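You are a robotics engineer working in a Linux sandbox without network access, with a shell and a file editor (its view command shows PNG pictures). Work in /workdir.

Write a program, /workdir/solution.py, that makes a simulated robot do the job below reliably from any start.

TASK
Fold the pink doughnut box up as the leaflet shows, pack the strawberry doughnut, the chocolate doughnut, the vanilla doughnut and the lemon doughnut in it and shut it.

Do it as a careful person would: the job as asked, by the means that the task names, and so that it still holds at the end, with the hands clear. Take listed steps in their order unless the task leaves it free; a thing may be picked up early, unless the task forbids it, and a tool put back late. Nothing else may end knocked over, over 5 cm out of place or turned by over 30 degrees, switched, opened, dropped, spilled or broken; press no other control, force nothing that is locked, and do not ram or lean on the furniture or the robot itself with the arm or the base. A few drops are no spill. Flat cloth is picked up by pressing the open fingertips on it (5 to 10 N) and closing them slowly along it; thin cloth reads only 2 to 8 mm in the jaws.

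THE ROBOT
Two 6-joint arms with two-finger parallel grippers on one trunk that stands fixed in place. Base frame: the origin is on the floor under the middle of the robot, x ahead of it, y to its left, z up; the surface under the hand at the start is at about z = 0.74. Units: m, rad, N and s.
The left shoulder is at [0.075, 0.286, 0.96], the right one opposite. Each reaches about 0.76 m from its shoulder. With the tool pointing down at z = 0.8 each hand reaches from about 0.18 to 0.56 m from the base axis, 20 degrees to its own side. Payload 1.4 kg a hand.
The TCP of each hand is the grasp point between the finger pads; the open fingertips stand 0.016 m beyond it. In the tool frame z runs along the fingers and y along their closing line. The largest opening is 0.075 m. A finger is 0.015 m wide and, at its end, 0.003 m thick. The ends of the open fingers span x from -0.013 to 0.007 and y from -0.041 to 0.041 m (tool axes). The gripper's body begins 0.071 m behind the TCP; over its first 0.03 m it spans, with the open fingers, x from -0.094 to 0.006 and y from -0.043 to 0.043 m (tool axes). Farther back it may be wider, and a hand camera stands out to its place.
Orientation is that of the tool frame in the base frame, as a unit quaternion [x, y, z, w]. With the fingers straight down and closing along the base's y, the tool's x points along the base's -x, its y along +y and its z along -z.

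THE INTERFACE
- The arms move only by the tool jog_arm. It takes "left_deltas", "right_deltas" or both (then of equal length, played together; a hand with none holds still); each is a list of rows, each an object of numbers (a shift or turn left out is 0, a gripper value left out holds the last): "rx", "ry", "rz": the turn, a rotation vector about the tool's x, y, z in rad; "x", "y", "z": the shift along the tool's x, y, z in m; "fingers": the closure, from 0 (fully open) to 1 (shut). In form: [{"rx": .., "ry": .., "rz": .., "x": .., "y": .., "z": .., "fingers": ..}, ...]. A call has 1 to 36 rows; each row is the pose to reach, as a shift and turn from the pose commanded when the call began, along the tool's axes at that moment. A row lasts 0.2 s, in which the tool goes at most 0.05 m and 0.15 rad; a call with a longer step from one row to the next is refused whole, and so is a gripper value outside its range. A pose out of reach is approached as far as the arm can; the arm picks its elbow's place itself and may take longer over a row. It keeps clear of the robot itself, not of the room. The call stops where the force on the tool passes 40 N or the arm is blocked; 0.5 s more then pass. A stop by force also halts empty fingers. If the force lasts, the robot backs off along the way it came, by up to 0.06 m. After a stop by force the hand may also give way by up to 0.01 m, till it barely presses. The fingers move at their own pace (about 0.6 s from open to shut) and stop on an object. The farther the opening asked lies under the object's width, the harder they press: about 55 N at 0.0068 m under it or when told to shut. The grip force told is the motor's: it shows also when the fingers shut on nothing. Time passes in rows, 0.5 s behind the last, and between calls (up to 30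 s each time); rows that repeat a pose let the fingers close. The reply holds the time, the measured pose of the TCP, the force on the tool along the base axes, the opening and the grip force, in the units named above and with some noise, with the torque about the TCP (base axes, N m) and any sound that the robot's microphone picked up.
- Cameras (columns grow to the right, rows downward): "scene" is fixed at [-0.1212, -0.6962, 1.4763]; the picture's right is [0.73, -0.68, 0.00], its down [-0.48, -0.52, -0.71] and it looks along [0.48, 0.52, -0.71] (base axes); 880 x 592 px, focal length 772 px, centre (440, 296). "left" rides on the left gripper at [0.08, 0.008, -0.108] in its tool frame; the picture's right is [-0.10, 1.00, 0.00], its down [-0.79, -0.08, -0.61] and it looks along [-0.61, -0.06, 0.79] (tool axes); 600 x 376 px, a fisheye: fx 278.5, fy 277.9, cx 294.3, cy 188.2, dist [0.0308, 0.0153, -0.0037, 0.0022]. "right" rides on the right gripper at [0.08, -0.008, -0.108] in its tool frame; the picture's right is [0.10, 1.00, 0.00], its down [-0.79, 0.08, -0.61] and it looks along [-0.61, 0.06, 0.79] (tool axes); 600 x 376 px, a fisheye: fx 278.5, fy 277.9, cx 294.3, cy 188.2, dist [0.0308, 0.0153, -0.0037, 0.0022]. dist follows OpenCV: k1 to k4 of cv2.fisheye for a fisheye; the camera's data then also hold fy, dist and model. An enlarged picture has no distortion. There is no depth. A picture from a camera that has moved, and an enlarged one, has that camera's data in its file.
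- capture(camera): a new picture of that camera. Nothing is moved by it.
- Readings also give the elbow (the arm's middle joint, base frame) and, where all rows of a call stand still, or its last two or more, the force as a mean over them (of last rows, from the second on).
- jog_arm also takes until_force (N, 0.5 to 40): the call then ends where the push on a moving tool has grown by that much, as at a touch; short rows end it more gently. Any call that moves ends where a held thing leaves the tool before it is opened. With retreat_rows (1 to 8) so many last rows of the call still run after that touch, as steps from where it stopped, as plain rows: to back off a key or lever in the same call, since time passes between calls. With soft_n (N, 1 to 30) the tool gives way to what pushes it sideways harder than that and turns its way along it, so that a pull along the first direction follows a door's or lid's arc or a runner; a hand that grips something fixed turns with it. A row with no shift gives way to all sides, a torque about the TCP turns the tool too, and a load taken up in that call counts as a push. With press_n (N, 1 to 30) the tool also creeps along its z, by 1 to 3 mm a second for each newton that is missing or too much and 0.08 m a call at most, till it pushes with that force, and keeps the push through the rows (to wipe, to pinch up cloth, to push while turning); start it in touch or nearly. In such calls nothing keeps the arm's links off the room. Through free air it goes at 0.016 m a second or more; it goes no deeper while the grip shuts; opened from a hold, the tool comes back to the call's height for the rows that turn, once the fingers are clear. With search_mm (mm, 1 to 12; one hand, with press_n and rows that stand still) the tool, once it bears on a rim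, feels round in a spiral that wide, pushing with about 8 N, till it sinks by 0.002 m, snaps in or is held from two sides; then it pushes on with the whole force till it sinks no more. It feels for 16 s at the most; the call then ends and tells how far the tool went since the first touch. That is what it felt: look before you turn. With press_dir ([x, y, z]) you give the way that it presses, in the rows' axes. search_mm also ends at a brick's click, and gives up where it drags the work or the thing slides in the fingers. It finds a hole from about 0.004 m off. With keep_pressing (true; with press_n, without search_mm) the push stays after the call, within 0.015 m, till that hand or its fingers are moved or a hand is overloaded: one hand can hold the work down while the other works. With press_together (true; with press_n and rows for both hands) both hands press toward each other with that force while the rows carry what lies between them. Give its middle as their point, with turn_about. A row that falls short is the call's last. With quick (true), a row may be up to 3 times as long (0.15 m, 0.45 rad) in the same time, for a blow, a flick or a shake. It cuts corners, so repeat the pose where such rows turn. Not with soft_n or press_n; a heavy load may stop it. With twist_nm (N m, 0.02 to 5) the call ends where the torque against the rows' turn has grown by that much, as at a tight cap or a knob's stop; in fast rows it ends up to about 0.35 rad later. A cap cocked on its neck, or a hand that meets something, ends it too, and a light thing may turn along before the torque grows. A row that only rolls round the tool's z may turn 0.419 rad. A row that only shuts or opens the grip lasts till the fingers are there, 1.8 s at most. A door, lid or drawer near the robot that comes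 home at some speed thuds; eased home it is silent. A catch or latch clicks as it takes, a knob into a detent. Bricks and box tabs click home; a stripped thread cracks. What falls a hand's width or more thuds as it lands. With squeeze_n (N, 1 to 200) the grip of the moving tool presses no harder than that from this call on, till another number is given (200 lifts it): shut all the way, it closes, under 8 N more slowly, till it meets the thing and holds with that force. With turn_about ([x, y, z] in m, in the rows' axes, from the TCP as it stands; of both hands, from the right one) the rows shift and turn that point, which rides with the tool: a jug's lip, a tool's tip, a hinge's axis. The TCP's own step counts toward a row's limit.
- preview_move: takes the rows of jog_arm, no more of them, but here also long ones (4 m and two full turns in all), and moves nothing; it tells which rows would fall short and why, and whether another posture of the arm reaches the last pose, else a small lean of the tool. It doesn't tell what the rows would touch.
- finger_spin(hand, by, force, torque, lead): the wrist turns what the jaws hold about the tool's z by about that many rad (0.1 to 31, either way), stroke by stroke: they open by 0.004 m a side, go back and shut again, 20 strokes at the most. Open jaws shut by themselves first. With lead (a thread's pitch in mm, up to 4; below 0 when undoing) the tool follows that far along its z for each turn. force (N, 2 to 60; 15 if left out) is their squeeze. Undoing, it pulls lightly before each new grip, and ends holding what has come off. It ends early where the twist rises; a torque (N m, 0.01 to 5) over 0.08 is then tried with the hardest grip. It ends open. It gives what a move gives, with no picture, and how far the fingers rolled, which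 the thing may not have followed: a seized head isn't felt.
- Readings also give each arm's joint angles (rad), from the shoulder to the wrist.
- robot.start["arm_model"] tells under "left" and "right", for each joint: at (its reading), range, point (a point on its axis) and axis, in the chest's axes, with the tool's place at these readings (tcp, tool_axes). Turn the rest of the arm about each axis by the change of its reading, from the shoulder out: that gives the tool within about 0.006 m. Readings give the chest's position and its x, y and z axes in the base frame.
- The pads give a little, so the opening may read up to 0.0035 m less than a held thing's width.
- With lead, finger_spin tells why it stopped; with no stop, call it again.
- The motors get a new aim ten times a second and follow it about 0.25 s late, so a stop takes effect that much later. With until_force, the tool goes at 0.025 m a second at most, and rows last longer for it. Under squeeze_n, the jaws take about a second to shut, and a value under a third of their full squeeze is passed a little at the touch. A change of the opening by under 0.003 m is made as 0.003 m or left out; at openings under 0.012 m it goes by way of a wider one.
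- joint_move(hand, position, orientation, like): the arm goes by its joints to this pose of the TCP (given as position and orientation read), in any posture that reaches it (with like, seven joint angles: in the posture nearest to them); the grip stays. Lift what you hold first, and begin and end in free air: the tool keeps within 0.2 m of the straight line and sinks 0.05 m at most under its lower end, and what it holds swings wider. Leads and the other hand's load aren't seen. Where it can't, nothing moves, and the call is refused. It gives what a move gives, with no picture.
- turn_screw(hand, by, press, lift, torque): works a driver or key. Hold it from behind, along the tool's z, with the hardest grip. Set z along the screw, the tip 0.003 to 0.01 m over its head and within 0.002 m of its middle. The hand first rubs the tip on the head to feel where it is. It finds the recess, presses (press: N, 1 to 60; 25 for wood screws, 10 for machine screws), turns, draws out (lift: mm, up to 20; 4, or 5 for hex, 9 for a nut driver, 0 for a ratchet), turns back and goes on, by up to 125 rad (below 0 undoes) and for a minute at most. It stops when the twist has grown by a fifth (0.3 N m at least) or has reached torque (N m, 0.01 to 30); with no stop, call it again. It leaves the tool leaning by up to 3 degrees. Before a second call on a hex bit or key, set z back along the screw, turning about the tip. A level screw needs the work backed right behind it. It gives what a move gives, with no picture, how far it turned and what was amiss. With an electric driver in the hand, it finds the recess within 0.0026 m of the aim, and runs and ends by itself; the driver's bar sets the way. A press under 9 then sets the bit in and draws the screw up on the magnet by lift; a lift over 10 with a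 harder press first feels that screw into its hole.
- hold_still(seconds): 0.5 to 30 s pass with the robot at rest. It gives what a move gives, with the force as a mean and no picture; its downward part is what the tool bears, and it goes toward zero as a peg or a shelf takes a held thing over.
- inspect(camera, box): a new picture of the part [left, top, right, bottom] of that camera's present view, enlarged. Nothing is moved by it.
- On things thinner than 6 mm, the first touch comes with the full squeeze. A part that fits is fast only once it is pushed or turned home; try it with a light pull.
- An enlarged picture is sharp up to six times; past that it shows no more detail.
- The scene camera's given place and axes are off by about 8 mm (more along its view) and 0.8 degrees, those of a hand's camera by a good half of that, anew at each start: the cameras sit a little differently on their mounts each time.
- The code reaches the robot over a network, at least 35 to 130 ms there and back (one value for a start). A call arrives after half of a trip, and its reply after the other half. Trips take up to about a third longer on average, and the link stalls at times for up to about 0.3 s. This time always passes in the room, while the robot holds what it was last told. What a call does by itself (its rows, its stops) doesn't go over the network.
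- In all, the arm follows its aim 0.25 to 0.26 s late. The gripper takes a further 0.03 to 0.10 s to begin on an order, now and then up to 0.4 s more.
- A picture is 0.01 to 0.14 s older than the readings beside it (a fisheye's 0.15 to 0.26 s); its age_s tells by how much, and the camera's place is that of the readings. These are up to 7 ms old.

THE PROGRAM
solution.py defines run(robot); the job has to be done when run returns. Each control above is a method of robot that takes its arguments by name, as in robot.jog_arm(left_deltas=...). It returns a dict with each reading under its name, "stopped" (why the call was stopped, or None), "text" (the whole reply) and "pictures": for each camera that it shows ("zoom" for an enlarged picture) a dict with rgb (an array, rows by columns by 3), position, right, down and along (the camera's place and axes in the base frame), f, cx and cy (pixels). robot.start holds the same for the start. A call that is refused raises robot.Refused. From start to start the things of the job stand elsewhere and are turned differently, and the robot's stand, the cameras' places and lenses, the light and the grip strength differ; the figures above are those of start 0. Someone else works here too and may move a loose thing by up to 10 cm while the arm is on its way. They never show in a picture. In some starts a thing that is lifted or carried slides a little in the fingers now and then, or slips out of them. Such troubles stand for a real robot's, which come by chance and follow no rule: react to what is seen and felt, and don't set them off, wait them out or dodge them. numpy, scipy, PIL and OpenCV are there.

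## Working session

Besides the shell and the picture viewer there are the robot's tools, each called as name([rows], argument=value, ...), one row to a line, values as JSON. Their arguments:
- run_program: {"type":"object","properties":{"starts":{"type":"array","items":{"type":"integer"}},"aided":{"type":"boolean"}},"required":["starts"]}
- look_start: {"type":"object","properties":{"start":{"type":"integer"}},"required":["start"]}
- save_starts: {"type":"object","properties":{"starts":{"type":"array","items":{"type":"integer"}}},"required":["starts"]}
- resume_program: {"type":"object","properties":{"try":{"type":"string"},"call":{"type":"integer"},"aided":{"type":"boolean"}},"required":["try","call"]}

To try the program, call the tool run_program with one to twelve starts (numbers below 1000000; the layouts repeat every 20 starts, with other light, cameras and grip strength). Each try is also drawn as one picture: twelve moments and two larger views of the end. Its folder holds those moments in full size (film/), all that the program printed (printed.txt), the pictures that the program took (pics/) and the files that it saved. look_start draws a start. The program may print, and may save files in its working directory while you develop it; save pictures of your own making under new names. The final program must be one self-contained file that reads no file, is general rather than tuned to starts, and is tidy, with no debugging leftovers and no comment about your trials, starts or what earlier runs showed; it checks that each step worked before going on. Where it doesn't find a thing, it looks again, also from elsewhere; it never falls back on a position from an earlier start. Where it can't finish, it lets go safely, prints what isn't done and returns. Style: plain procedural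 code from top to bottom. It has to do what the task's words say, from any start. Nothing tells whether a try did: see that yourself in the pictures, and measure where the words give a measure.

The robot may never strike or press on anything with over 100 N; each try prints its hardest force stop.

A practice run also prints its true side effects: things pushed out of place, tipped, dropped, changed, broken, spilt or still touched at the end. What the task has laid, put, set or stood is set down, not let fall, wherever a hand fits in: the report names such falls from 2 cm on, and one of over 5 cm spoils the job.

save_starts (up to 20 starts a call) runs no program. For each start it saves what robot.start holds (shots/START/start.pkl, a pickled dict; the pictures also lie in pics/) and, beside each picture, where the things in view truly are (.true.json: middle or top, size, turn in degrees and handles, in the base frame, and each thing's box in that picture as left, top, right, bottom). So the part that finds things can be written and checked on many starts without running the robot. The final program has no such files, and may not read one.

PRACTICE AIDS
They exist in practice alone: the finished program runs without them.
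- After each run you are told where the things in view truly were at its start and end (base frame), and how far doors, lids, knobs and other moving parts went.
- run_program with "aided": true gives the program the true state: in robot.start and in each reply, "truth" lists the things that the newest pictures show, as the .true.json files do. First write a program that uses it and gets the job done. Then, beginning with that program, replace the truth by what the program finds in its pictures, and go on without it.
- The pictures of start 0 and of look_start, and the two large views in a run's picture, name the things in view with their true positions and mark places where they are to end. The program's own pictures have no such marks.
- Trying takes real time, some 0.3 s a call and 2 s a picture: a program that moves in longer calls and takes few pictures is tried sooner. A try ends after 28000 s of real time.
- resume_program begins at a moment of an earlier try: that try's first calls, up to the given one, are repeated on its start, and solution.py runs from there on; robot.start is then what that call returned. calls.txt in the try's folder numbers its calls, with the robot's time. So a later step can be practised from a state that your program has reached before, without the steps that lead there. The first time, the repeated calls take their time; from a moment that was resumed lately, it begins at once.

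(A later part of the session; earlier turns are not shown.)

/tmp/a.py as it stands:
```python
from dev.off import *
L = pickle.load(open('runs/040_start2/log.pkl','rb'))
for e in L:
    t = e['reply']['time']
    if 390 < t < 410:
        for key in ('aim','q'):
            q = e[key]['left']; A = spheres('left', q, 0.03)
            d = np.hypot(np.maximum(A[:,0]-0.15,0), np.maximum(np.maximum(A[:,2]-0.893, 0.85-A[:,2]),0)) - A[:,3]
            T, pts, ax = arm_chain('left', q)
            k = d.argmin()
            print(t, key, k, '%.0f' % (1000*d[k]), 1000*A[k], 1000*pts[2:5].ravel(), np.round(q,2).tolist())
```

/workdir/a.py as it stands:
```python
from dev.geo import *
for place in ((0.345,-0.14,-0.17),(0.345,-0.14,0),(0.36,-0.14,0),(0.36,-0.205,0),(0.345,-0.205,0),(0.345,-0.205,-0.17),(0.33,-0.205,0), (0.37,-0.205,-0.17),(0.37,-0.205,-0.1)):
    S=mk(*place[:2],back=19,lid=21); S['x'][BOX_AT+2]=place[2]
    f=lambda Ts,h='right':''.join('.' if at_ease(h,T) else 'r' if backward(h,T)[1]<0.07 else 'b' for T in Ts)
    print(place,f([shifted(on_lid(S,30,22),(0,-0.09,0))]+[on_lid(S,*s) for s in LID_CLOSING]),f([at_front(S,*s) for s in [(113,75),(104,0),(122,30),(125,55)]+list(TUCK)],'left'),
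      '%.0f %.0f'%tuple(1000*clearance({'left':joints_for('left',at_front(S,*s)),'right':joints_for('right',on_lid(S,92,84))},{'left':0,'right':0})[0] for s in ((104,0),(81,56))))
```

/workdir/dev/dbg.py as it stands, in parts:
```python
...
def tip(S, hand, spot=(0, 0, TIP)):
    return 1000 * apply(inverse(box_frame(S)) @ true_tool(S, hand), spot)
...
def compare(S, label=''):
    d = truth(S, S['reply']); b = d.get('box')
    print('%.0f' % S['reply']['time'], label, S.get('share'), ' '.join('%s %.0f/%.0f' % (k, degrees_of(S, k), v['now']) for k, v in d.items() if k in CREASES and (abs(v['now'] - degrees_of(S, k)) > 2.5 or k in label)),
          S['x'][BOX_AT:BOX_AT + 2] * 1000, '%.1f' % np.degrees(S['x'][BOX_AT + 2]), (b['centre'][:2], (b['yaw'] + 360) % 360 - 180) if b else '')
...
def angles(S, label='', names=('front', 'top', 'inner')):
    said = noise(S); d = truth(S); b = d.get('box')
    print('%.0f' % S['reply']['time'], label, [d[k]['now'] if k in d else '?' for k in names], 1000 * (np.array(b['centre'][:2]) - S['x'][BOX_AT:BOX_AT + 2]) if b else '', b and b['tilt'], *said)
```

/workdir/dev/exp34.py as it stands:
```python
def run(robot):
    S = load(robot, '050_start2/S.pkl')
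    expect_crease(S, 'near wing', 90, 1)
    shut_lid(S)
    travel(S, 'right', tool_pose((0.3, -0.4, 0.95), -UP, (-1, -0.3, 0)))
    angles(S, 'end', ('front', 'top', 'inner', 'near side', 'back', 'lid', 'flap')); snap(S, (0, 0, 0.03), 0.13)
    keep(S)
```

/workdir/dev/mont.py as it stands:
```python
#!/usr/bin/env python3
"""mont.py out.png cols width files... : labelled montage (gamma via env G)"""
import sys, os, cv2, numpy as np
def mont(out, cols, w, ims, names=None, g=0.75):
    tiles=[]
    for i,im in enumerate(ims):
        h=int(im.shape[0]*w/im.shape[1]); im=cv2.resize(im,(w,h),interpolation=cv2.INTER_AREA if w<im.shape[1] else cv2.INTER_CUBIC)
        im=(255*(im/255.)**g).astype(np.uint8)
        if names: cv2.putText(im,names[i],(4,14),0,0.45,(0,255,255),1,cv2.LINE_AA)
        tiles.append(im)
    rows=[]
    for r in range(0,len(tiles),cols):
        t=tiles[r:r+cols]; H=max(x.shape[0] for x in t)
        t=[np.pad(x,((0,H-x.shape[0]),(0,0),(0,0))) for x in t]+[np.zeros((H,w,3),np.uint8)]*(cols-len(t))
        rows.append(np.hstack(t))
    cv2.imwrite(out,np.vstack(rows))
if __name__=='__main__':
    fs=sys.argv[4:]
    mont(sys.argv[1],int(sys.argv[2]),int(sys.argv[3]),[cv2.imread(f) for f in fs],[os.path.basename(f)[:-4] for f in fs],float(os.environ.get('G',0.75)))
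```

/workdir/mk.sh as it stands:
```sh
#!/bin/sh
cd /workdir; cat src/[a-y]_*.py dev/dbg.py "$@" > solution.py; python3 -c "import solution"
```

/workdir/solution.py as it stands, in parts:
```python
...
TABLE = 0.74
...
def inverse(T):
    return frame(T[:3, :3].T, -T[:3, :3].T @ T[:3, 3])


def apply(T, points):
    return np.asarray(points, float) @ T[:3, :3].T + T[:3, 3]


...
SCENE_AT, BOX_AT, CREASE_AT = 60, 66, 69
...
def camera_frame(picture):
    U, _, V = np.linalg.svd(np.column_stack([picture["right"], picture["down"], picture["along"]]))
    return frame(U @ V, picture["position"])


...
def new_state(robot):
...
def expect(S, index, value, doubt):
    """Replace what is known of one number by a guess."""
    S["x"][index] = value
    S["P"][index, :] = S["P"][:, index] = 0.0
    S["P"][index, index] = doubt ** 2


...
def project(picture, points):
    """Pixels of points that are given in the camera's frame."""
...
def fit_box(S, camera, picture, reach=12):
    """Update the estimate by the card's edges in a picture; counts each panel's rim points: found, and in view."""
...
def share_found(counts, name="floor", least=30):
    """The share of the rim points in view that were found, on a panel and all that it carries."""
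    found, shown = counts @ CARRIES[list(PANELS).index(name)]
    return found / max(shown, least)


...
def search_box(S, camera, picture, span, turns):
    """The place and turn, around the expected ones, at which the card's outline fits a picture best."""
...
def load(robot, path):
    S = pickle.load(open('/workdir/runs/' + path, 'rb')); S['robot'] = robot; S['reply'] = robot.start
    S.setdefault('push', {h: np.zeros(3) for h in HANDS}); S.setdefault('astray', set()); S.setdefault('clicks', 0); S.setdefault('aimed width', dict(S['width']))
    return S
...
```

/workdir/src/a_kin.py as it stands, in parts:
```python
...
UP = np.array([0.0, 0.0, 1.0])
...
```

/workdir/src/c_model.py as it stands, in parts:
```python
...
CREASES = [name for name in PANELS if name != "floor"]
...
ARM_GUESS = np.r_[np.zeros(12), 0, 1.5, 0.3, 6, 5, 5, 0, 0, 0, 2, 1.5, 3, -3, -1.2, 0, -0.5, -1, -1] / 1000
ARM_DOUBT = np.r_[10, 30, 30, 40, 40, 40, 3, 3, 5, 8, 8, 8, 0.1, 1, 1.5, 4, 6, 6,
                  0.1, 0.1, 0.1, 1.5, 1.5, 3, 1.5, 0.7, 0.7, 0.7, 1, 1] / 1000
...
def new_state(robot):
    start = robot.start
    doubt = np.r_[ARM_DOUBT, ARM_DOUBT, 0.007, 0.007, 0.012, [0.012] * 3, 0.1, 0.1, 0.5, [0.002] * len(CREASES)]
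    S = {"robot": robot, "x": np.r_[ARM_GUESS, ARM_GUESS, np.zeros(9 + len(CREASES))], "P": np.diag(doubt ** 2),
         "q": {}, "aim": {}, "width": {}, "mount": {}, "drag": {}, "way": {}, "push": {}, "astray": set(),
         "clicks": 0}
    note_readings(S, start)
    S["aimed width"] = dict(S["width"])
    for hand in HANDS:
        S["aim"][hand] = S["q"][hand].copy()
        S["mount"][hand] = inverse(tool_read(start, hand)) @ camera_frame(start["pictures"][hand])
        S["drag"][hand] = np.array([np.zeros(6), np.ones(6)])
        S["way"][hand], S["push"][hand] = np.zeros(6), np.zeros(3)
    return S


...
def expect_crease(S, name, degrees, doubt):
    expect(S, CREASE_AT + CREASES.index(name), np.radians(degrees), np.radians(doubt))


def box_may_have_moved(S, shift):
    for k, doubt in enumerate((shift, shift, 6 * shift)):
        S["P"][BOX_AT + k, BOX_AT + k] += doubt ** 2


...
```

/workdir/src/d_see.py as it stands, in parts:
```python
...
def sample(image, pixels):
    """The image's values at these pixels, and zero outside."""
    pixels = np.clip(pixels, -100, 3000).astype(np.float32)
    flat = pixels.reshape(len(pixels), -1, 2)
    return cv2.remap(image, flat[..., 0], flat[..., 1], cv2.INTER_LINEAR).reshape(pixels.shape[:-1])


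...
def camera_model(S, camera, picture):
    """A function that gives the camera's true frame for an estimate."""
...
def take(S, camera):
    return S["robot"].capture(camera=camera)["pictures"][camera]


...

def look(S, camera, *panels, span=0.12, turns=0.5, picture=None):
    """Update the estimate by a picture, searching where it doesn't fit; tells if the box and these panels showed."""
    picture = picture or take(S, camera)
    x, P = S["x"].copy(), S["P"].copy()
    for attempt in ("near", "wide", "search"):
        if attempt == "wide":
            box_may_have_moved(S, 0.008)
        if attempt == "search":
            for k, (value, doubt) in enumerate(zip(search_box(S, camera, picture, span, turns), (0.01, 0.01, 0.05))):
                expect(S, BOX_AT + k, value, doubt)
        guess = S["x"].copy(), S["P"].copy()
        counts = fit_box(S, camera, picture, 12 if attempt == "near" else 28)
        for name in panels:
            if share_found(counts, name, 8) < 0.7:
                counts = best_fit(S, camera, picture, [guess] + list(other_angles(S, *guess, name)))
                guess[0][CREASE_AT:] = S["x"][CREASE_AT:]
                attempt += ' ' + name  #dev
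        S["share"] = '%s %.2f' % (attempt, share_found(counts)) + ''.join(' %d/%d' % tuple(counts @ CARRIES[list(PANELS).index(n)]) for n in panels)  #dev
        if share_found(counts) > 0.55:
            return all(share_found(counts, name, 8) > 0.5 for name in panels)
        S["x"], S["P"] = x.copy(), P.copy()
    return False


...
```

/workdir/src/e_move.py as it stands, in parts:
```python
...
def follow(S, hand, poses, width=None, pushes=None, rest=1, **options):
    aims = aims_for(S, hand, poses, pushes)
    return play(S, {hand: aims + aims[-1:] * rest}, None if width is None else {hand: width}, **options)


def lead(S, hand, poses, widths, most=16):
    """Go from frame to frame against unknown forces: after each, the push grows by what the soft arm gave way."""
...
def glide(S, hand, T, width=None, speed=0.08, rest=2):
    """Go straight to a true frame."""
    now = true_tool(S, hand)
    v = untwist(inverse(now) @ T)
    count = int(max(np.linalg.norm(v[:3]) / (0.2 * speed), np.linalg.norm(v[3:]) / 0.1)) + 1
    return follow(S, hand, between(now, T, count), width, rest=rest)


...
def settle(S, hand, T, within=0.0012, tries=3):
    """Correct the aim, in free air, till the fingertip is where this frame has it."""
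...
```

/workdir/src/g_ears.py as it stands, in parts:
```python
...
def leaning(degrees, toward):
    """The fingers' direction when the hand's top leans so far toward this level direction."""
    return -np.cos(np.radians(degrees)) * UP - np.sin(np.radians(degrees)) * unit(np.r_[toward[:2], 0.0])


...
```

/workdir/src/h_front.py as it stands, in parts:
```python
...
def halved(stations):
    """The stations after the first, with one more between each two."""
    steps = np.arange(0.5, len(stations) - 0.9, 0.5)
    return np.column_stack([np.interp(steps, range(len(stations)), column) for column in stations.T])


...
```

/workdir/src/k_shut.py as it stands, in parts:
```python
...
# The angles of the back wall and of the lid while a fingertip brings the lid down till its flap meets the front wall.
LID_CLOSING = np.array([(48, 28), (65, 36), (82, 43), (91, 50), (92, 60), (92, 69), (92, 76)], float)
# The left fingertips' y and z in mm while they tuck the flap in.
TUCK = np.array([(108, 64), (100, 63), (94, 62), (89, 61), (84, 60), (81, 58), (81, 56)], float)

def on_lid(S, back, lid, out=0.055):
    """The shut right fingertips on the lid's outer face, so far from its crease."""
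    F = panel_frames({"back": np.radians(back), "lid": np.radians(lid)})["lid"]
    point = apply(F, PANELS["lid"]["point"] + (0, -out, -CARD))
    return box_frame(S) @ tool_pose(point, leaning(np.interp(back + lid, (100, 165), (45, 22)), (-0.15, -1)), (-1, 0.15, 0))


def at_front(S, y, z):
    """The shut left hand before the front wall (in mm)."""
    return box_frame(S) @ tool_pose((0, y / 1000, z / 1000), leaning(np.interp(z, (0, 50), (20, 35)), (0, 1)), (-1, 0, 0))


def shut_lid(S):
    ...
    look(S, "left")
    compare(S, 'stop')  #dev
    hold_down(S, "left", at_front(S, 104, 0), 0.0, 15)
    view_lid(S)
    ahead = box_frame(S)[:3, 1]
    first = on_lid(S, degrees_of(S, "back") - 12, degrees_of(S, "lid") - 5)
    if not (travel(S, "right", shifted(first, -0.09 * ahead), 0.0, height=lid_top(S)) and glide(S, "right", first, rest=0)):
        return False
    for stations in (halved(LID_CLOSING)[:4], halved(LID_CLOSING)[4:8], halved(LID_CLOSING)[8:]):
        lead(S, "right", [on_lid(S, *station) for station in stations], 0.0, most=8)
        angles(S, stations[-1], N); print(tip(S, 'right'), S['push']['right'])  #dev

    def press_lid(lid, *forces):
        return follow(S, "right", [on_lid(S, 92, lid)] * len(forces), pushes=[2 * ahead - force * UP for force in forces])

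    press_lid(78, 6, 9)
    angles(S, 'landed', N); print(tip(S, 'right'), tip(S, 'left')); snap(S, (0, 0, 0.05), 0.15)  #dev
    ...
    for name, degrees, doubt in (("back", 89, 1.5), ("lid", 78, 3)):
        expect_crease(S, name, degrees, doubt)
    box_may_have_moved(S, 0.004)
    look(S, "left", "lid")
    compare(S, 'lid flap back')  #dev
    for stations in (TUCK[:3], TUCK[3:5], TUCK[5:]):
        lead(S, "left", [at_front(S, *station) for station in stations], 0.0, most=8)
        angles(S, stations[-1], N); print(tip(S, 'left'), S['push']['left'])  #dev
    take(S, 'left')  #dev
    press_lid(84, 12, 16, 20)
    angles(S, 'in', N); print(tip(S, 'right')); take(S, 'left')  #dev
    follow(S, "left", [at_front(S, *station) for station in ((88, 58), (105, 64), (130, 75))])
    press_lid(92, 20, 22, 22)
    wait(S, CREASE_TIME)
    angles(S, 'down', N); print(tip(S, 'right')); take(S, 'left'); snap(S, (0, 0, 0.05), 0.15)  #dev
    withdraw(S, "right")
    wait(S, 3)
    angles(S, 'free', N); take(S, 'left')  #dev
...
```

```bash
cd /workdir && python3 - <<'E'
p='src/k_shut.py'; s=open(p).read()
s=s.replace("TUCK = np.array([(108, 64), (100, 63), (94, 62), (89, 61), (84, 60), (81, 58), (81, 56)], float)","TUCK = np.array([(95, 58), (90, 58), (85, 58), (80, 58), (77, 57), (77, 55), (77, 55)], float)")
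s=s.replace("leaning(np.interp(z, (0, 50), (20, 35)), (0, 1))","leaning(38, (0, 1))")
s=s.replace("(91, 50), (92, 60), (92, 69), (92, 76)]","(91, 50), (92, 56), (92, 60)]")
old=s[s.index("    for stations in (halved(LID_CLOSING)[:4]"):s.index("    take(S, 'left')  #dev\n    press_lid(84")]
new='''    lead(S, "right", [on_lid(S, *station) for station in halved(LID_CLOSING)], 0.0, most=6)
    angles(S, 'half', N); print(tip(S, 'right'), S['push']['right'])  #dev

    def press_lid(lid, *forces):
        return follow(S, "right", [on_lid(S, 92, lid)] * len(forces), pushes=[ahead - force * UP for force in forces])

    follow(S, "left", [at_front(S, *station) for station in ((104, 0), (112, 8), (122, 30), (122, 52), (115, 60))], rest=2)
    for name, degrees, doubt in (("back", 89, 1.5), ("lid", 58, 5)):
        expect_crease(S, name, degrees, doubt)
    box_may_have_moved(S, 0.004)
    look(S, "left", "lid")
    compare(S, 'lid flap back')  #dev
    glide(S, "left", at_front(S, *TUCK[0]))
    settle(S, "left", at_front(S, *TUCK[0]))
    angles(S, 'fence', N); print(tip(S, 'right'), tip(S, 'left'))  #dev
    lead(S, "right", [on_lid(S, 92, lid) for lid in (64, 68, 72, 76, 78, 78)], 0.0, most=8)
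    angles(S, 'landed', N); print(tip(S, 'right'), S['push']['right'], tip(S, 'left')); take(S, 'left')  #dev
    press_lid(78, 7, 9)
    angles(S, 'landed', N); print(tip(S, 'right'), tip(S, 'left')); take(S, 'left')  #dev
    S["push"]["left"] = -2 * ahead
    for stations in (TUCK[1:4], TUCK[4:]):
        lead(S, "left", [at_front(S, *station) for station in stations], 0.0, most=8)
        angles(S, stations[-1], N); print(tip(S, 'left'), S['push']['left'])  #dev
'''
open(p,'w').write(s.replace(old,new))
E
./mk.sh dev/exp34.py; python3 a.py
```

```text
(0.345, -0.14, -0.17) ....... ........... 150 116
(0.345, -0.14, 0) ....... ........... 150 116
(0.36, -0.14, 0) ....... ........... 150 116
(0.36, -0.205, 0) r...... ........... 150 116
(0.345, -0.205, 0) ....... ........... 150 116
(0.345, -0.205, -0.17) ....... ........... 150 116
(0.33, -0.205, 0) ....... ........... 150 116
(0.37, -0.205, -0.17) ....... ........... 150 116
(0.37, -0.205, -0.1) ....... ........... 150 116
```

resume_program(try="050_start2", call=415, aided=true)

```text
start 2: the program ran to its end; ended at 879 s after 60 calls; force stops 0; side effects: none; picture: runs/053_start2/film.png
truly, at the start (base frame, m): pink doughnut box middle [0.439, -0.141, 0.741], turned 176.0 degrees; strawberry doughnut middle [0.399, 0.247, 0.755], turned 175.0 degrees; pink doughnut box inside top [0.439, -0.143, 0.743], turned 176.0 degrees; chocolate doughnut middle [0.392, 0.162, 0.755], turned -114.0 degrees; vanilla doughnut middle [0.484, 0.241, 0.754], turned -44.0 degrees; lemon doughnut middle [0.477, 0.156, 0.755], turned 25.0 degrees; pink doughnut box right side middle [0.324, -0.133, 0.741], turned to 0.0 degrees (shut 90.0, open 0.0); doughnut tray middle [0.438, 0.201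, 0.745], turned -94.0 degrees; pink doughnut box right front ear middle [0.333, -0.01, 0.741], turned to -0.0 degrees (shut 90.0, open 0.0); pink doughnut box right back ear middle [0.315, -0.252, 0.741], turned to 0.0 degrees (shut 90.0, open 0.0); pink doughnut box inner wall middle [0.452, 0.034, 0.741], turned to 0.0 degrees (shut 90.0, open 0.0); pink doughnut box front wall middle [0.448, -0.021, 0.741], turned to -0.0 degrees (shut 90.0, open 0.0); pink doughnut box wall top middle [0.45, 0.007, 0.741], turned to 0.0 degrees (shut 90.0, open 0.0); pink doughnut box back wall middle [0.43, -0.261, 0.741], turned to 0.0 degrees (shut 90.0, open 0.0); pink doughnut box left side middle [0.555, -0.149, 0.741], turned to 0.0 degrees (shut 90.0, open 0.0); pink doughnut box right lid wing middle [0.316, -0.372, 0.741], turned to 0.0 degrees (shut 90.0, open 0.0)
truly, at the end (base frame, m): pink doughnut box middle [0.344, -0.131, 0.742], turned 171.0 degrees; strawberry doughnut middle [0.399, 0.247, 0.755], turned 175.0 degrees; chocolate doughnut middle [0.392, 0.162, 0.755], turned -114.0 degrees; vanilla doughnut middle [0.484, 0.241, 0.754], turned -44.0 degrees; lemon doughnut middle [0.477, 0.156, 0.755], turned 25.0 degrees; pink doughnut box wall top middle [0.359, -0.039, 0.79], turned to 75.5 degrees (shut 90.0, open 0.0); pink doughnut box lid flap middle [0.357, -0.047, 0.778], turned to 88.7 degrees (shut 90.0, open 0.0); pink doughnut box front wall middle [0.359, -0.036, 0.766], turned to 89.6 degrees (shut 90.0, open 0.0); pink doughnut box inner wall middle [0.358, -0.043, 0.768], turned to 103.4 degrees (shut 90.0, open 0.0); pink doughnut box lid middle [0.343, -0.139, 0.793], turned to 90.3 degrees (shut 90.0, open 0.0); pink doughnut box left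 lid wing middle [0.429, -0.149, 0.775], turned to 91.5 degrees (shut 90.0, open 0.0); pink doughnut box left side middle [0.434, -0.146, 0.766], turned to 89.6 degrees (shut 90.0, open 0.0); pink doughnut box right lid wing middle [0.257, -0.121, 0.775], turned to 89.8 degrees (shut 90.0, open 0.0); pink doughnut box right side middle [0.253, -0.117, 0.766], turned to 89.6 degrees (shut 90.0, open 0.0); doughnut tray middle [0.438, 0.201, 0.745], turned -94.0 degrees; pink doughnut box back wall middle [0.328, -0.228, 0.766], turned to 87.2 degrees (shut 90.0, open 0.0)
truly, parts that move: pink doughnut box right side turns from 90 (shut) to 0 (open) degrees: 0 at the start, 0 to 89.6 on the way, 89.6 at the end; pink doughnut box right front ear turns from 90 (shut) to 0 (open) degrees: -0 at the start, -0 to 89.6 on the way, 89.6 at the end; pink doughnut box right back ear turns from 90 (shut) to 0 (open) degrees: 0 at the start, 0 to 90.1 on the way, 89.5 at the end; pink doughnut box inner wall turns from 90 (shut) to 0 (open) degrees: 0 at the start, 0 to 103.4 on the way, 103.4 at the end; pink doughnut box front wall turns from 90 (shut) to 0 (open) degrees: -0 at the start, -0 to 89.6 on the way, 89.6 at the end; pink doughnut box wall top turns from 90 (shut) to 0 (open) degrees: 0 at the start, 0 to 75.5 on the way, 75.5 at the end; pink doughnut box back wall turns from 90 (shut) to 0 (open) degrees: 0 at the start, 0 to 90.5 on the way, 87.2 at the end; pink doughnut box left side turns from 90 (shut) to 0 (open) degrees: 0 at the start, 0 to 89.6 on the way, 89.6 at the end
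820 stop near 0.99 top 77/76 inner 100/103 [ 344.8 -148.5] -9.2 ([0.342, -0.145], -9.0)
826 lid back  near 0.86 200/206 inner 100/103 lid 27/27 [ 346.4 -148.2] -9.3 ([0.342, -0.145], -9.0)
841 half [90.4, 56.5, 80.2, 89.9, 91.7] [-3.4 11.2] 0
[  1.6 -46.6  78.9] [ 2.2  1.8 -5.3]
844 lid flap back near 0.95 60/64 lid 58/57 inner 100/103 back 89/90 flap 80/80 [ 349.1 -141.2] -9.6 ([0.343, -0.137], -9.0)
846 fence [90.5, 56.9, 80.2, 89.9, 91.7] [-6.1  4.2] 0
[  0.5 -53.5  78.4] [ 0.7 95.3 58.1]
852 landed [90.5, 71.5, 77.3, 89.9, 91.7] [-4.1 11.2] 0
[  0.2 -42.2  66. ] [ 2.3  2.5 -7.2] [ 1.4 98.1 51.8]
853 landed [90.5, 71.5, 77.1, 89.9, 91.7] [-4.1 11.2] 0
[ -0.3 -43.1  65.3] [ 1.4 98.4 51.5]
856 [80. 58.] [90.5, 69.9, 104.1, 89.9, 91.7] [-4.1 11.2] 0
[-0.7 81.5 50.5] [-0.4 -4.5  0.3]
858 [77. 55.] [90.5, 70.1, 113.4, 89.9, 91.7] [-4.1 11.2] 0
[-2.2 74.1 51.1] [-0.2 -2.6  2.3]
860 in [88.9, 81.5, 127.1, '?', 91.7] [-4.1 11.2] 0
[ -1.5 -44.6  56.9]
869 down [90.5, 91.6, 96.9, '?', 91.5] [-5.1  9.2] 0
[ -2.4 -44.4  46.7]
875 free [87.2, 90.3, 88.7, 89.8, 91.5] [-5.1 10.2] 0
878 end [89.6, 75.5, 103.4, 89.6, '?', 90.3, 88.7] [-5.1 10.2] 0
ALERTS []
```

```bash
cd /workdir && python3 dev/mont.py m.png 3 520 $(ls runs/053_start2/pics/*left*.png | tail -7) $(ls runs/053_start2/pics/*zoom*.png | tail -2)
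```

```text
(no output)
```

View /workdir/m.png

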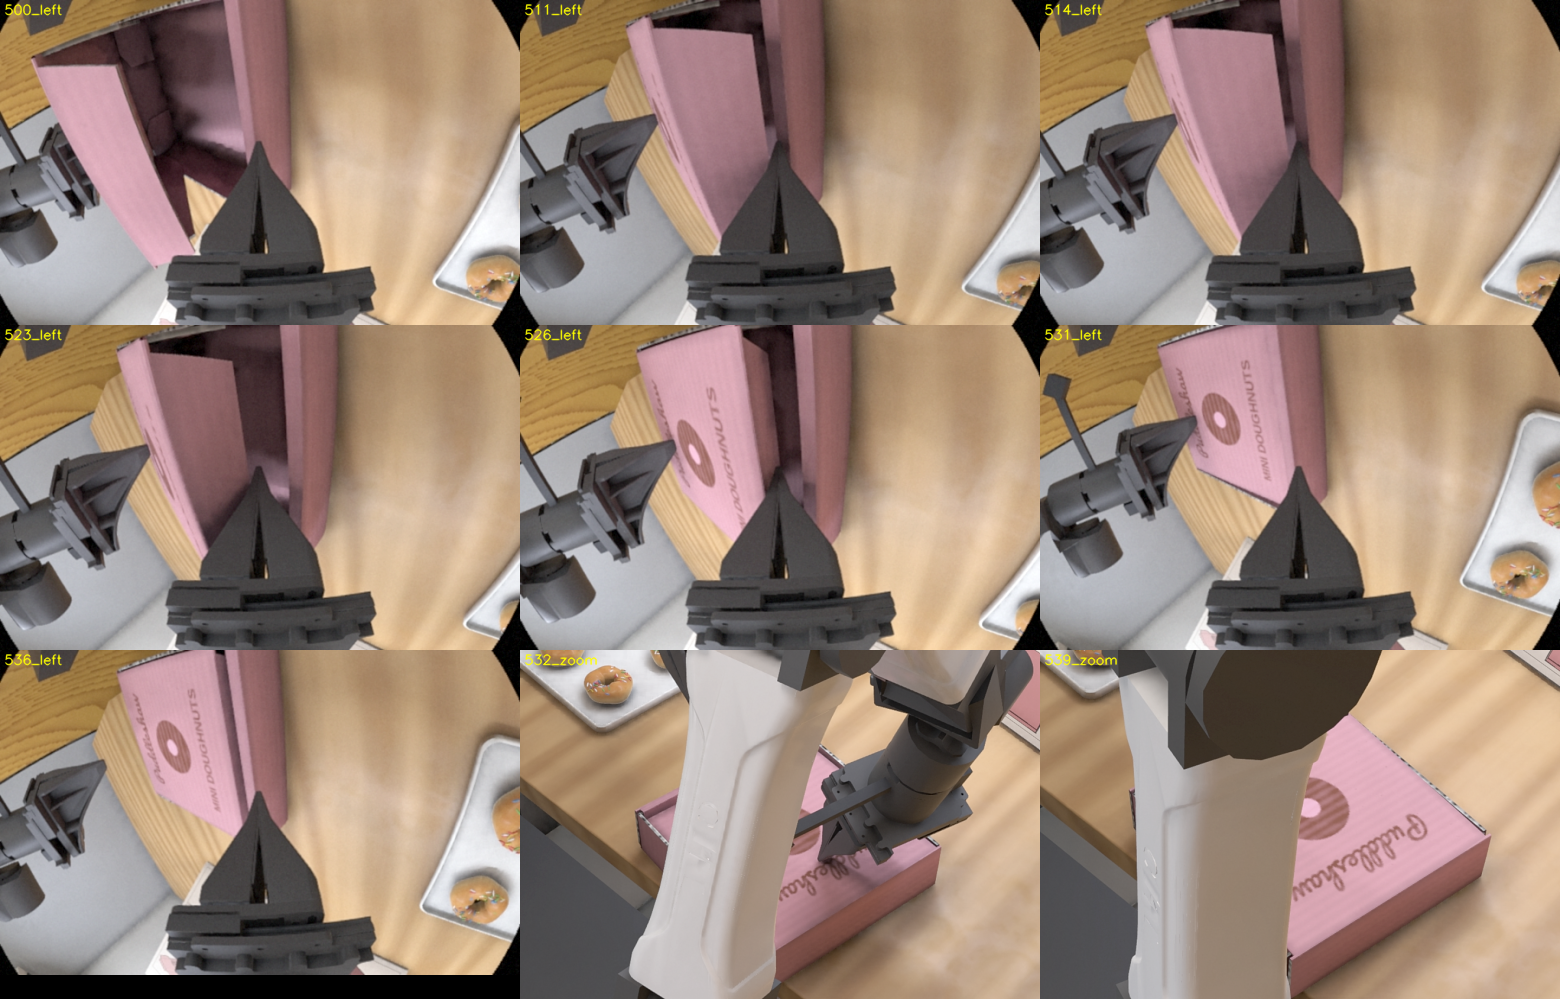

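```bash
cd /workdir && cat > a.py <<'E'
from solution import *
import json
from PIL import Image
tiles=[]
for n in range(20):
    st=pickle.load(open('shots/%d/start.pkl'%n,'rb')); p=st['pictures']['scene']
    T=json.load(open('shots/%d/pics/000_scene.true.json'%n))
    if n==0: print(str(T)[:900])
    T=T if isinstance(T,list) else T['things']
    ds=[t for t in T if t['name'].endswith(' doughnut')]
    tr=[t for t in T if 'tray' in t['name']]
    c=np.array((tr or ds)[0]['centre']); u,v=project(p,apply(inverse(camera_frame(p)),c))
    im=Image.fromarray(p['rgb']).crop((int(u-90),int(v-60),int(u+90),int(v+60))).resize((360,240),Image.BICUBIC)
    tiles.append(np.array(im)); print(n,len(ds),end='; ')
Image.fromarray(np.vstack([np.hstack(tiles[i*4:i*4+4]) for i in range(5)])).save('m.png')
E
python3 a.py
```

```text
{'time_s': 0.0, 'things': [{'name': 'pink doughnut box', 'centre': [0.413, -0.238, 0.741], 'size': [0.183, 0.193, 0.003], 'yaw': -176.0, 'tilt': 0, 'foot_top_z': [0.74, 0.743], 'box': [395, 249, 594, 395]}, {'name': 'strawberry doughnut', 'centre': [0.336, 0.124, 0.755], 'size': [0.052, 0.052, 0.022], 'yaw': -171.0, 'tilt': 2, 'foot_top_z': [0.742, 0.767]}, {'name': 'pink doughnut box inside', 'top': [0.413, -0.24, 0.743], 'size': [0.156, 0.156], 'yaw': -176.0}, {'name': 'chocolate doughnut', 'centre': [0.35, 0.04, 0.755], 'size': [0.054, 0.05, 0.022], 'yaw': -101.0, 'tilt': 2, 'foot_top_z': [0.743, 0.766], 'box': [310, 217, 346, 244]}, {'name': 'vanilla doughnut', 'centre': [0.421, 0.138, 0.754], 'size': [0.055, 0.05, 0.021], 'yaw': -31.0, 'tilt': 1, 'foot_top_z': [0.743, 0.766], 'box': [309, 170, 344, 194]}, {'name': 'lemon doughnut', 'centre': [0.434, 0.054, 0.755], 'size': [0.052, 0.
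0 4; 1 4; 2 4; 3 4; 4 4; 5 4; 6 4; 7 4; 8 4; 9 4; 10 4; 11 4; 12 4; 13 4; 14 4; 15 4; 16 4; 17 4; 18 4; 19 4; 
```

View /workdir/m.png

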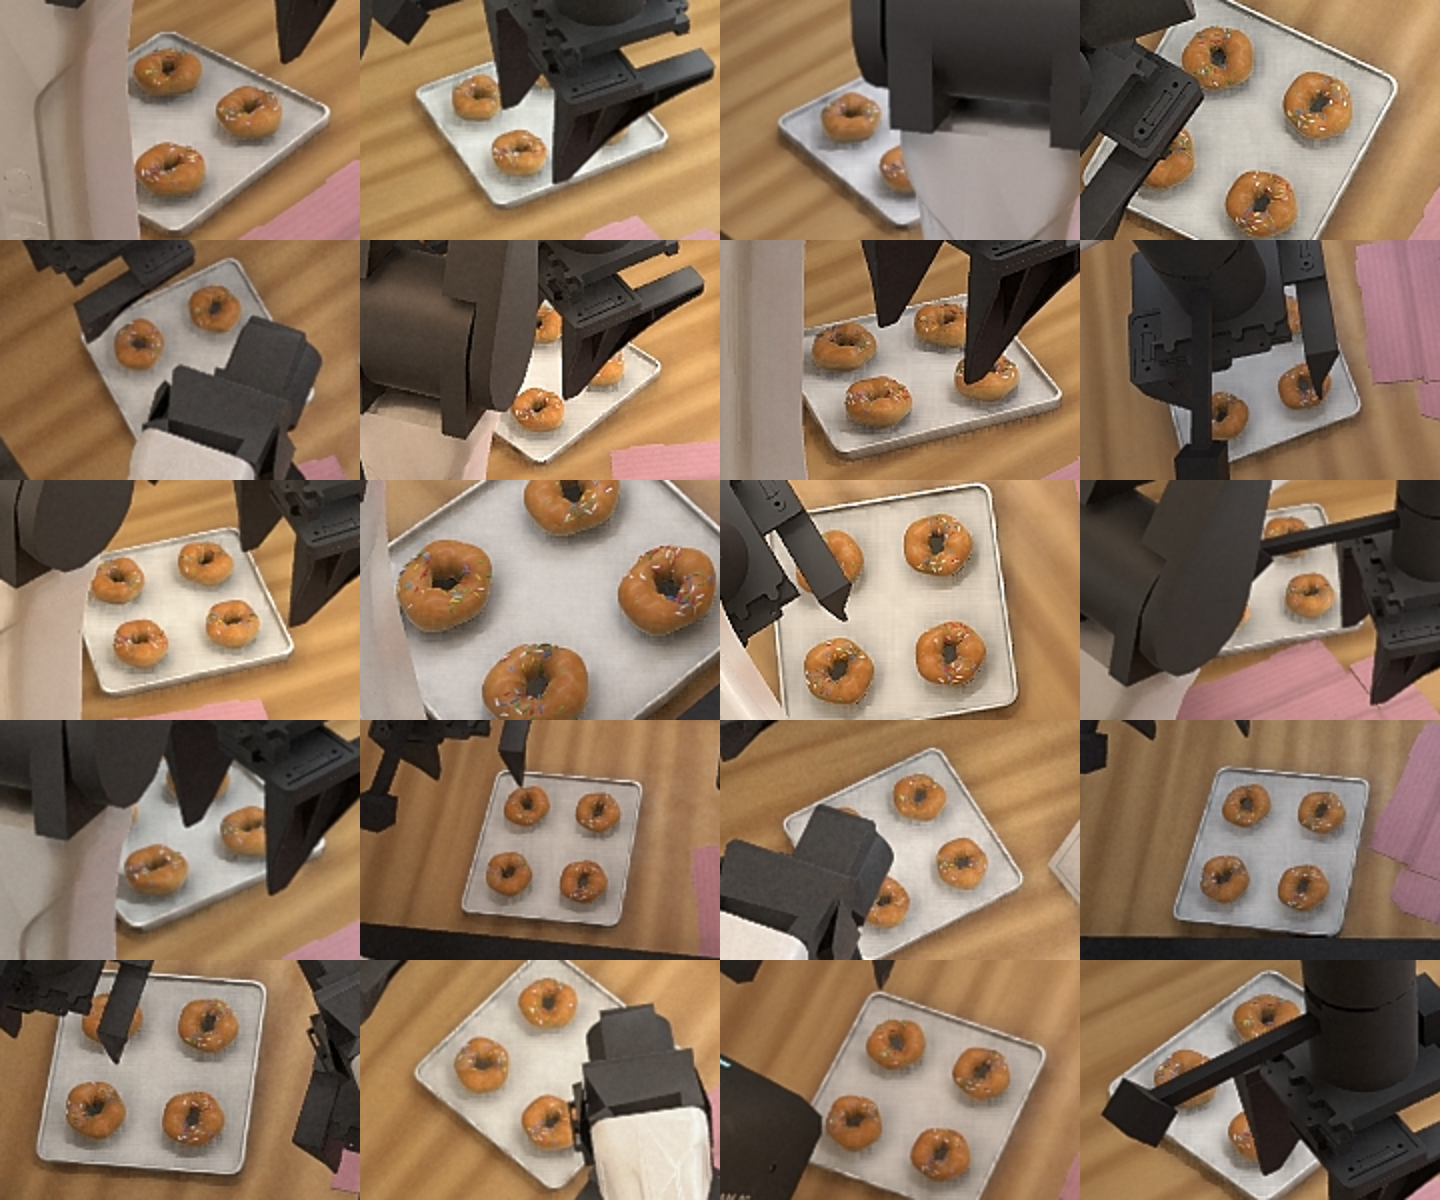

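```bash
cd /workdir && cat > a.py <<'E'
from solution import *
import json, time
class R: pass
for n in range(20):
    r=R(); r.start=pickle.load(open('shots/%d/start.pkl'%n,'rb'))
    T=json.load(open('shots/%d/pics/000_scene.true.json'%n))['things']
    b=[t for t in T if t['name']=='pink doughnut box'][0]; tr=[t for t in T if 'tray' in t['name']][0]
    tb=np.r_[b['centre'][:2],np.radians((b['yaw']+360)%360-180)]
    a=np.radians(tr['yaw']); out=[]
    for cam in ('scene','right','left'):
        S=new_state(r); S['x'][BOX_AT:BOX_AT+3]=0.36,-0.18,0
        t=time.time(); g=search_box(S,cam,r.start['pictures'][cam],0.22,0.8)
        for k,(v,d) in enumerate(zip(g,(0.02,0.02,0.08))): expect(S,BOX_AT+k,v,d)
        c=fit_box(S,cam,r.start['pictures'][cam],28)
        out.append('%s %.2f/%d'%(np.round((S['x'][BOX_AT:BOX_AT+3]-tb)*(1000,1000,57)).astype(int),share_found(c),c[1].sum()))
    print(n,np.round(tb*(1000,1000,57)).astype(int),'tray',tr['centre'][:2],'%.3f'%(tr['centre'][1]-0.09*(abs(np.cos(a))+abs(np.sin(a)))),*out,'%.1f'%(time.time()-t))
E
python3 a.py
```

```text
0 [ 413 -238    4] tray [0.385, 0.089] -0.014 [-3 11  1] 0.99/515 [23 10  3] 0.99/495 [6 6 1] 0.99/327 1.6
1 [ 357 -261    3] tray [0.412, 0.093] 0.001 [-4 -3  0] 1.00/465 [0 1 1] 0.99/540 [-9 -1  0] 0.99/280 1.6
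2 [ 439 -141   -4] tray [0.438, 0.201] 0.105 [ 0 -9 -1] 0.80/451 [ 8 -7 -1] 0.99/443 [21  3  2] 1.00/355 1.5
3 [ 372 -250   -4] tray [0.405, 0.097] 0.002 [2 2 1] 0.87/578 [10  2  2] 0.99/391 [10  9  3] 0.99/309 1.5
4 [ 387 -168  -13] tray [0.454, 0.162] 0.063 [ 5 -8  0] 0.81/401 [ 0 -8 -3] 1.00/325 [ 5 10  1] 1.00/266 1.4
5 [ 382 -197  -22] tray [0.367, 0.143] 0.031 [-12 -10   0] 1.00/474 [-4  1 -1] 1.00/408 [-11   1   1] 1.00/235 1.5
6 [ 446 -261   -1] tray [0.464, 0.108] -0.005 [ -5 -16   0] 1.00/446 [-5 10  1] 0.99/400 [22  3  3] 0.97/238 1.8
7 [ 421 -231   -6] tray [0.404, 0.09] -0.010 [-15   6   0] 0.99/335 [ 4  0 -2] 0.98/382 [15  7  2] 1.00/375 1.7
8 [ 226 -209  -10] tray [0.311, 0.103] 0.007 [-6 -5  1] 0.85/330 [ 6  2 -1] 0.99/239 [10 -5  3] 1.00/204 1.6
9 [ 283 -228   -2] tray [0.319, 0.098] 0.008 [  2 -12   0] 0.99/260 [10  0  4] 0.99/265 [0 4 0] 0.99/172 1.9
10 [305 -88 -21] tray [0.368, 0.273] 0.153 [5 7 0] 0.72/325 [-6 -1 -2] 0.98/316 [ 2  2 -1] 0.99/198 1.6
11 [ 304 -108   14] tray [0.3, 0.195] 0.105 [-7  7  0] 0.92/406 [-4 -7  0] 0.99/323 [20 -1  3] 0.99/234 1.6
12 [ 474 -212   -3] tray [0.452, 0.163] 0.063 [-6 -2  0] 1.00/481 [6 4 1] 0.99/430 [2 2 1] 0.98/276 1.6
13 [ 266 -125   11] tray [0.3, 0.245] 0.155 [  0 -10   0] 0.75/191 [6 0 1] 0.99/344 [-6  4 -3] 0.98/179 1.5
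14 [433 -83  22] tray [0.465, 0.242] 0.139 [-2 -9  0] 0.99/500 [-1  5  1] 0.99/356 [-24  -6  -3] 0.98/314 1.6
15 [303 -67 -20] tray [0.287, 0.248] 0.150 [  1 -10   0] 0.81/216 [ 3 -2 -3] 0.99/316 [-12   3  -3] 1.00/250 2.1
16 [ 403 -172    9] tray [0.34, 0.192] 0.084 [5 8 1] 0.88/377 [ 7 -5 -2] 0.99/419 [-20  -5  -3] 0.98/366 1.6
17 [ 467 -107  -18] tray [0.462, 0.21] 0.114 [ 1 -5  1] 0.83/418 [-12  -7  -3] 0.99/365 [21 10  3] 0.96/251 1.7
18 [ 374 -207   -3] tray [0.336, 0.148] 0.056 [ -8 -14   0] 0.89/385 [-7  4  0] 0.99/495 [8 8 2] 0.98/245 1.7
19 [ 415 -319    2] tray [0.418, 0.041] -0.068 [-5 -8  0] 1.00/493 [-12   6   0] 1.00/521 [-15  -4  -4] 1.00/358 1.9
```

```bash
cd /workdir && cat > src/d_sweets.py <<'E'


# ---------------------------------------------------------------- seeing the tray and the doughnuts

GRID_STEP = 0.002
GRID = np.stack(np.meshgrid(np.arange(0.06, 0.72, GRID_STEP), np.arange(-0.56, 0.56, GRID_STEP), indexing="ij"), axis=-1)
TRAY_HALF, DOUGHNUT_RADIUS, DOUGHNUT_MIDDLE = 0.09, 0.026, 0.0145


def top_view(S, camera, picture, height):
    """The picture laid on a level grid this high over the table: its colours, and where they can be trusted."""
    V = camera_model(S, camera, picture)(S["x"])
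    points = np.dstack([GRID, np.full(GRID.shape[:2], TABLE + height)])
    pixels = project(picture, apply(inverse(V), points))
    rgb = cv2.GaussianBlur(picture["rgb"].astype(np.float32), (0, 0), 0.7)
    dark = np.uint8(rgb.max(axis=2) < 0.5 * np.percentile(rgb.max(axis=2), 70)) & (np.ptp(rgb, axis=2) < 25)
    labels = cv2.connectedComponents(dark)[1]
    robot = (labels > 0) & (np.bincount(labels.ravel())[labels] > 1500)
    clear = cv2.erode(np.float32(~robot), np.ones((5, 5)), borderValue=0)
    steep = np.linalg.norm(points[..., :2] - V[:2, 3], axis=2) < 1.6 * (V[2, 3] - TABLE)
    return np.dstack([sample(rgb[..., k], pixels) for k in range(3)]), (sample(clear, pixels) > 0.99) & steep


def warmth(rgb):
    """How far a colour lies from grey toward orange."""
    return (rgb[..., 0] - rgb[..., 2]) / (rgb[..., 0] + 20)
E
cat > src/e_start.py <<'E'


# ---------------------------------------------------------------- getting to know the place

def find_blank(S):
    """Find the flat blank with any camera, then tie the other cameras to it."""
    pictures = S["robot"].start["pictures"]
    for first in ("right", "scene", "left"):
        x, P = S["x"].copy(), S["P"].copy()
        for k, (value, doubt) in enumerate(zip(search_box(S, first, pictures[first], 0.22, 0.8), (0.02, 0.02, 0.08))):
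            expect(S, BOX_AT + k, value, doubt)
        if share_found(fit_box(S, first, pictures[first], 28), least=150) > 0.7:
            for camera in [camera for camera in pictures if camera != first]:
                look(S, camera, picture=pictures[camera], reach=40)
            return True
        S["x"], S["P"] = x, P
    return False
E
python3 - <<'E'
p='/workdir/src/d_see.py'; s=open(p).read()
s=s.replace("def look(S, camera, *panels, span=0.12, turns=0.5, picture=None):","def look(S, camera, *panels, picture=None, reach=12):")
s=s.replace("search_box(S, camera, picture, span, turns), (0.01","search_box(S, camera, picture, 0.12, 0.5), (0.01")
s=s.replace('12 if attempt == "near" else 28)','reach if attempt == "near" else 28)')
open(p,'w').write(s)
p='/workdir/src/c_model.py'; s=open(p).read()
s=s.replace('np.r_[ARM_GUESS, ARM_GUESS, np.zeros(9 + len(CREASES))], "P": np.diag(doubt ** 2),','guess, "P": np.diag(doubt ** 2),')
s=s.replace('    doubt = np.r_[ARM_DOUBT,','    guess = np.r_[ARM_GUESS, ARM_GUESS, np.zeros(6), 0.36, -0.18, 0.0, np.zeros(len(CREASES))]\n    doubt = np.r_[ARM_DOUBT,')
open(p,'w').write(s)
E
./mk.sh dev/exp34.py
cat > a.py <<'E'
from solution import *
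import json, time
from PIL import Image
class R: pass
tiles=[]; SS={}
for n in range(20):
    r=R(); r.start=pickle.load(open('shots/%d/start.pkl'%n,'rb'))
    T=json.load(open('shots/%d/pics/000_scene.true.json'%n))['things']
    b=[t for t in T if t['name']=='pink doughnut box'][0]
    tb=np.r_[b['centre'][:2],np.radians((b['yaw']+360)%360-180)]
    S=new_state(r); ok=find_blank(S)
    print(n,ok,S['share'],np.round((S['x'][BOX_AT:BOX_AT+3]-tb)*(1000,1000,57)).astype(int),end='; ')
    rgb,clear=top_view(S,'left',r.start['pictures']['left'],0.0145)
    S.pop('robot'); SS[n]=S
    w=np.clip(warmth(rgb)*300,0,255)[...,None].repeat(3,2)
    tiles.append(np.hstack([(rgb*(0.3+0.7*clear[...,None]))[50:270,220:480],w[50:270,220:480]]).astype(np.uint8))
pickle.dump(SS,open('dev/starts.pkl','wb'))
Image.fromarray(np.vstack([np.hstack(tiles[i*3:i*3+3]) for i in range(4)])).save('m.png')
E
python3 a.py
```

```text
0 True near 0.99 [9 4 0]; 1 True near 0.99 [-3 -1  1]; 2 True near 1.00 [ 6 -5 -1]; 3 True near 0.98 [4 2 1]; 4 True near 1.00 [2 1 0]; 5 True near 1.00 [-10  -1   0]; 6 True near 0.97 [-3  2  0]; 7 True near 1.00 [1 2 0]; 8 True near 1.00 [-1 -2  1]; 9 True near 0.99 [7 2 1]; 10 True near 0.99 [0 1 0]; 11 True near 0.99 [-5 -1  0]; 12 True near 0.98 [-2 -1  0]; 13 True near 0.98 [8 1 0]; 14 True near 0.98 [-2 -2  0]; 15 True near 1.00 [ 4 -1  0]; 16 True near 0.98 [8 0 1]; 17 True near 0.96 [-3  2  0]; 18 True near 0.98 [-6  5  1]; 19 True near 1.00 [ 2  1 -1]; 
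```

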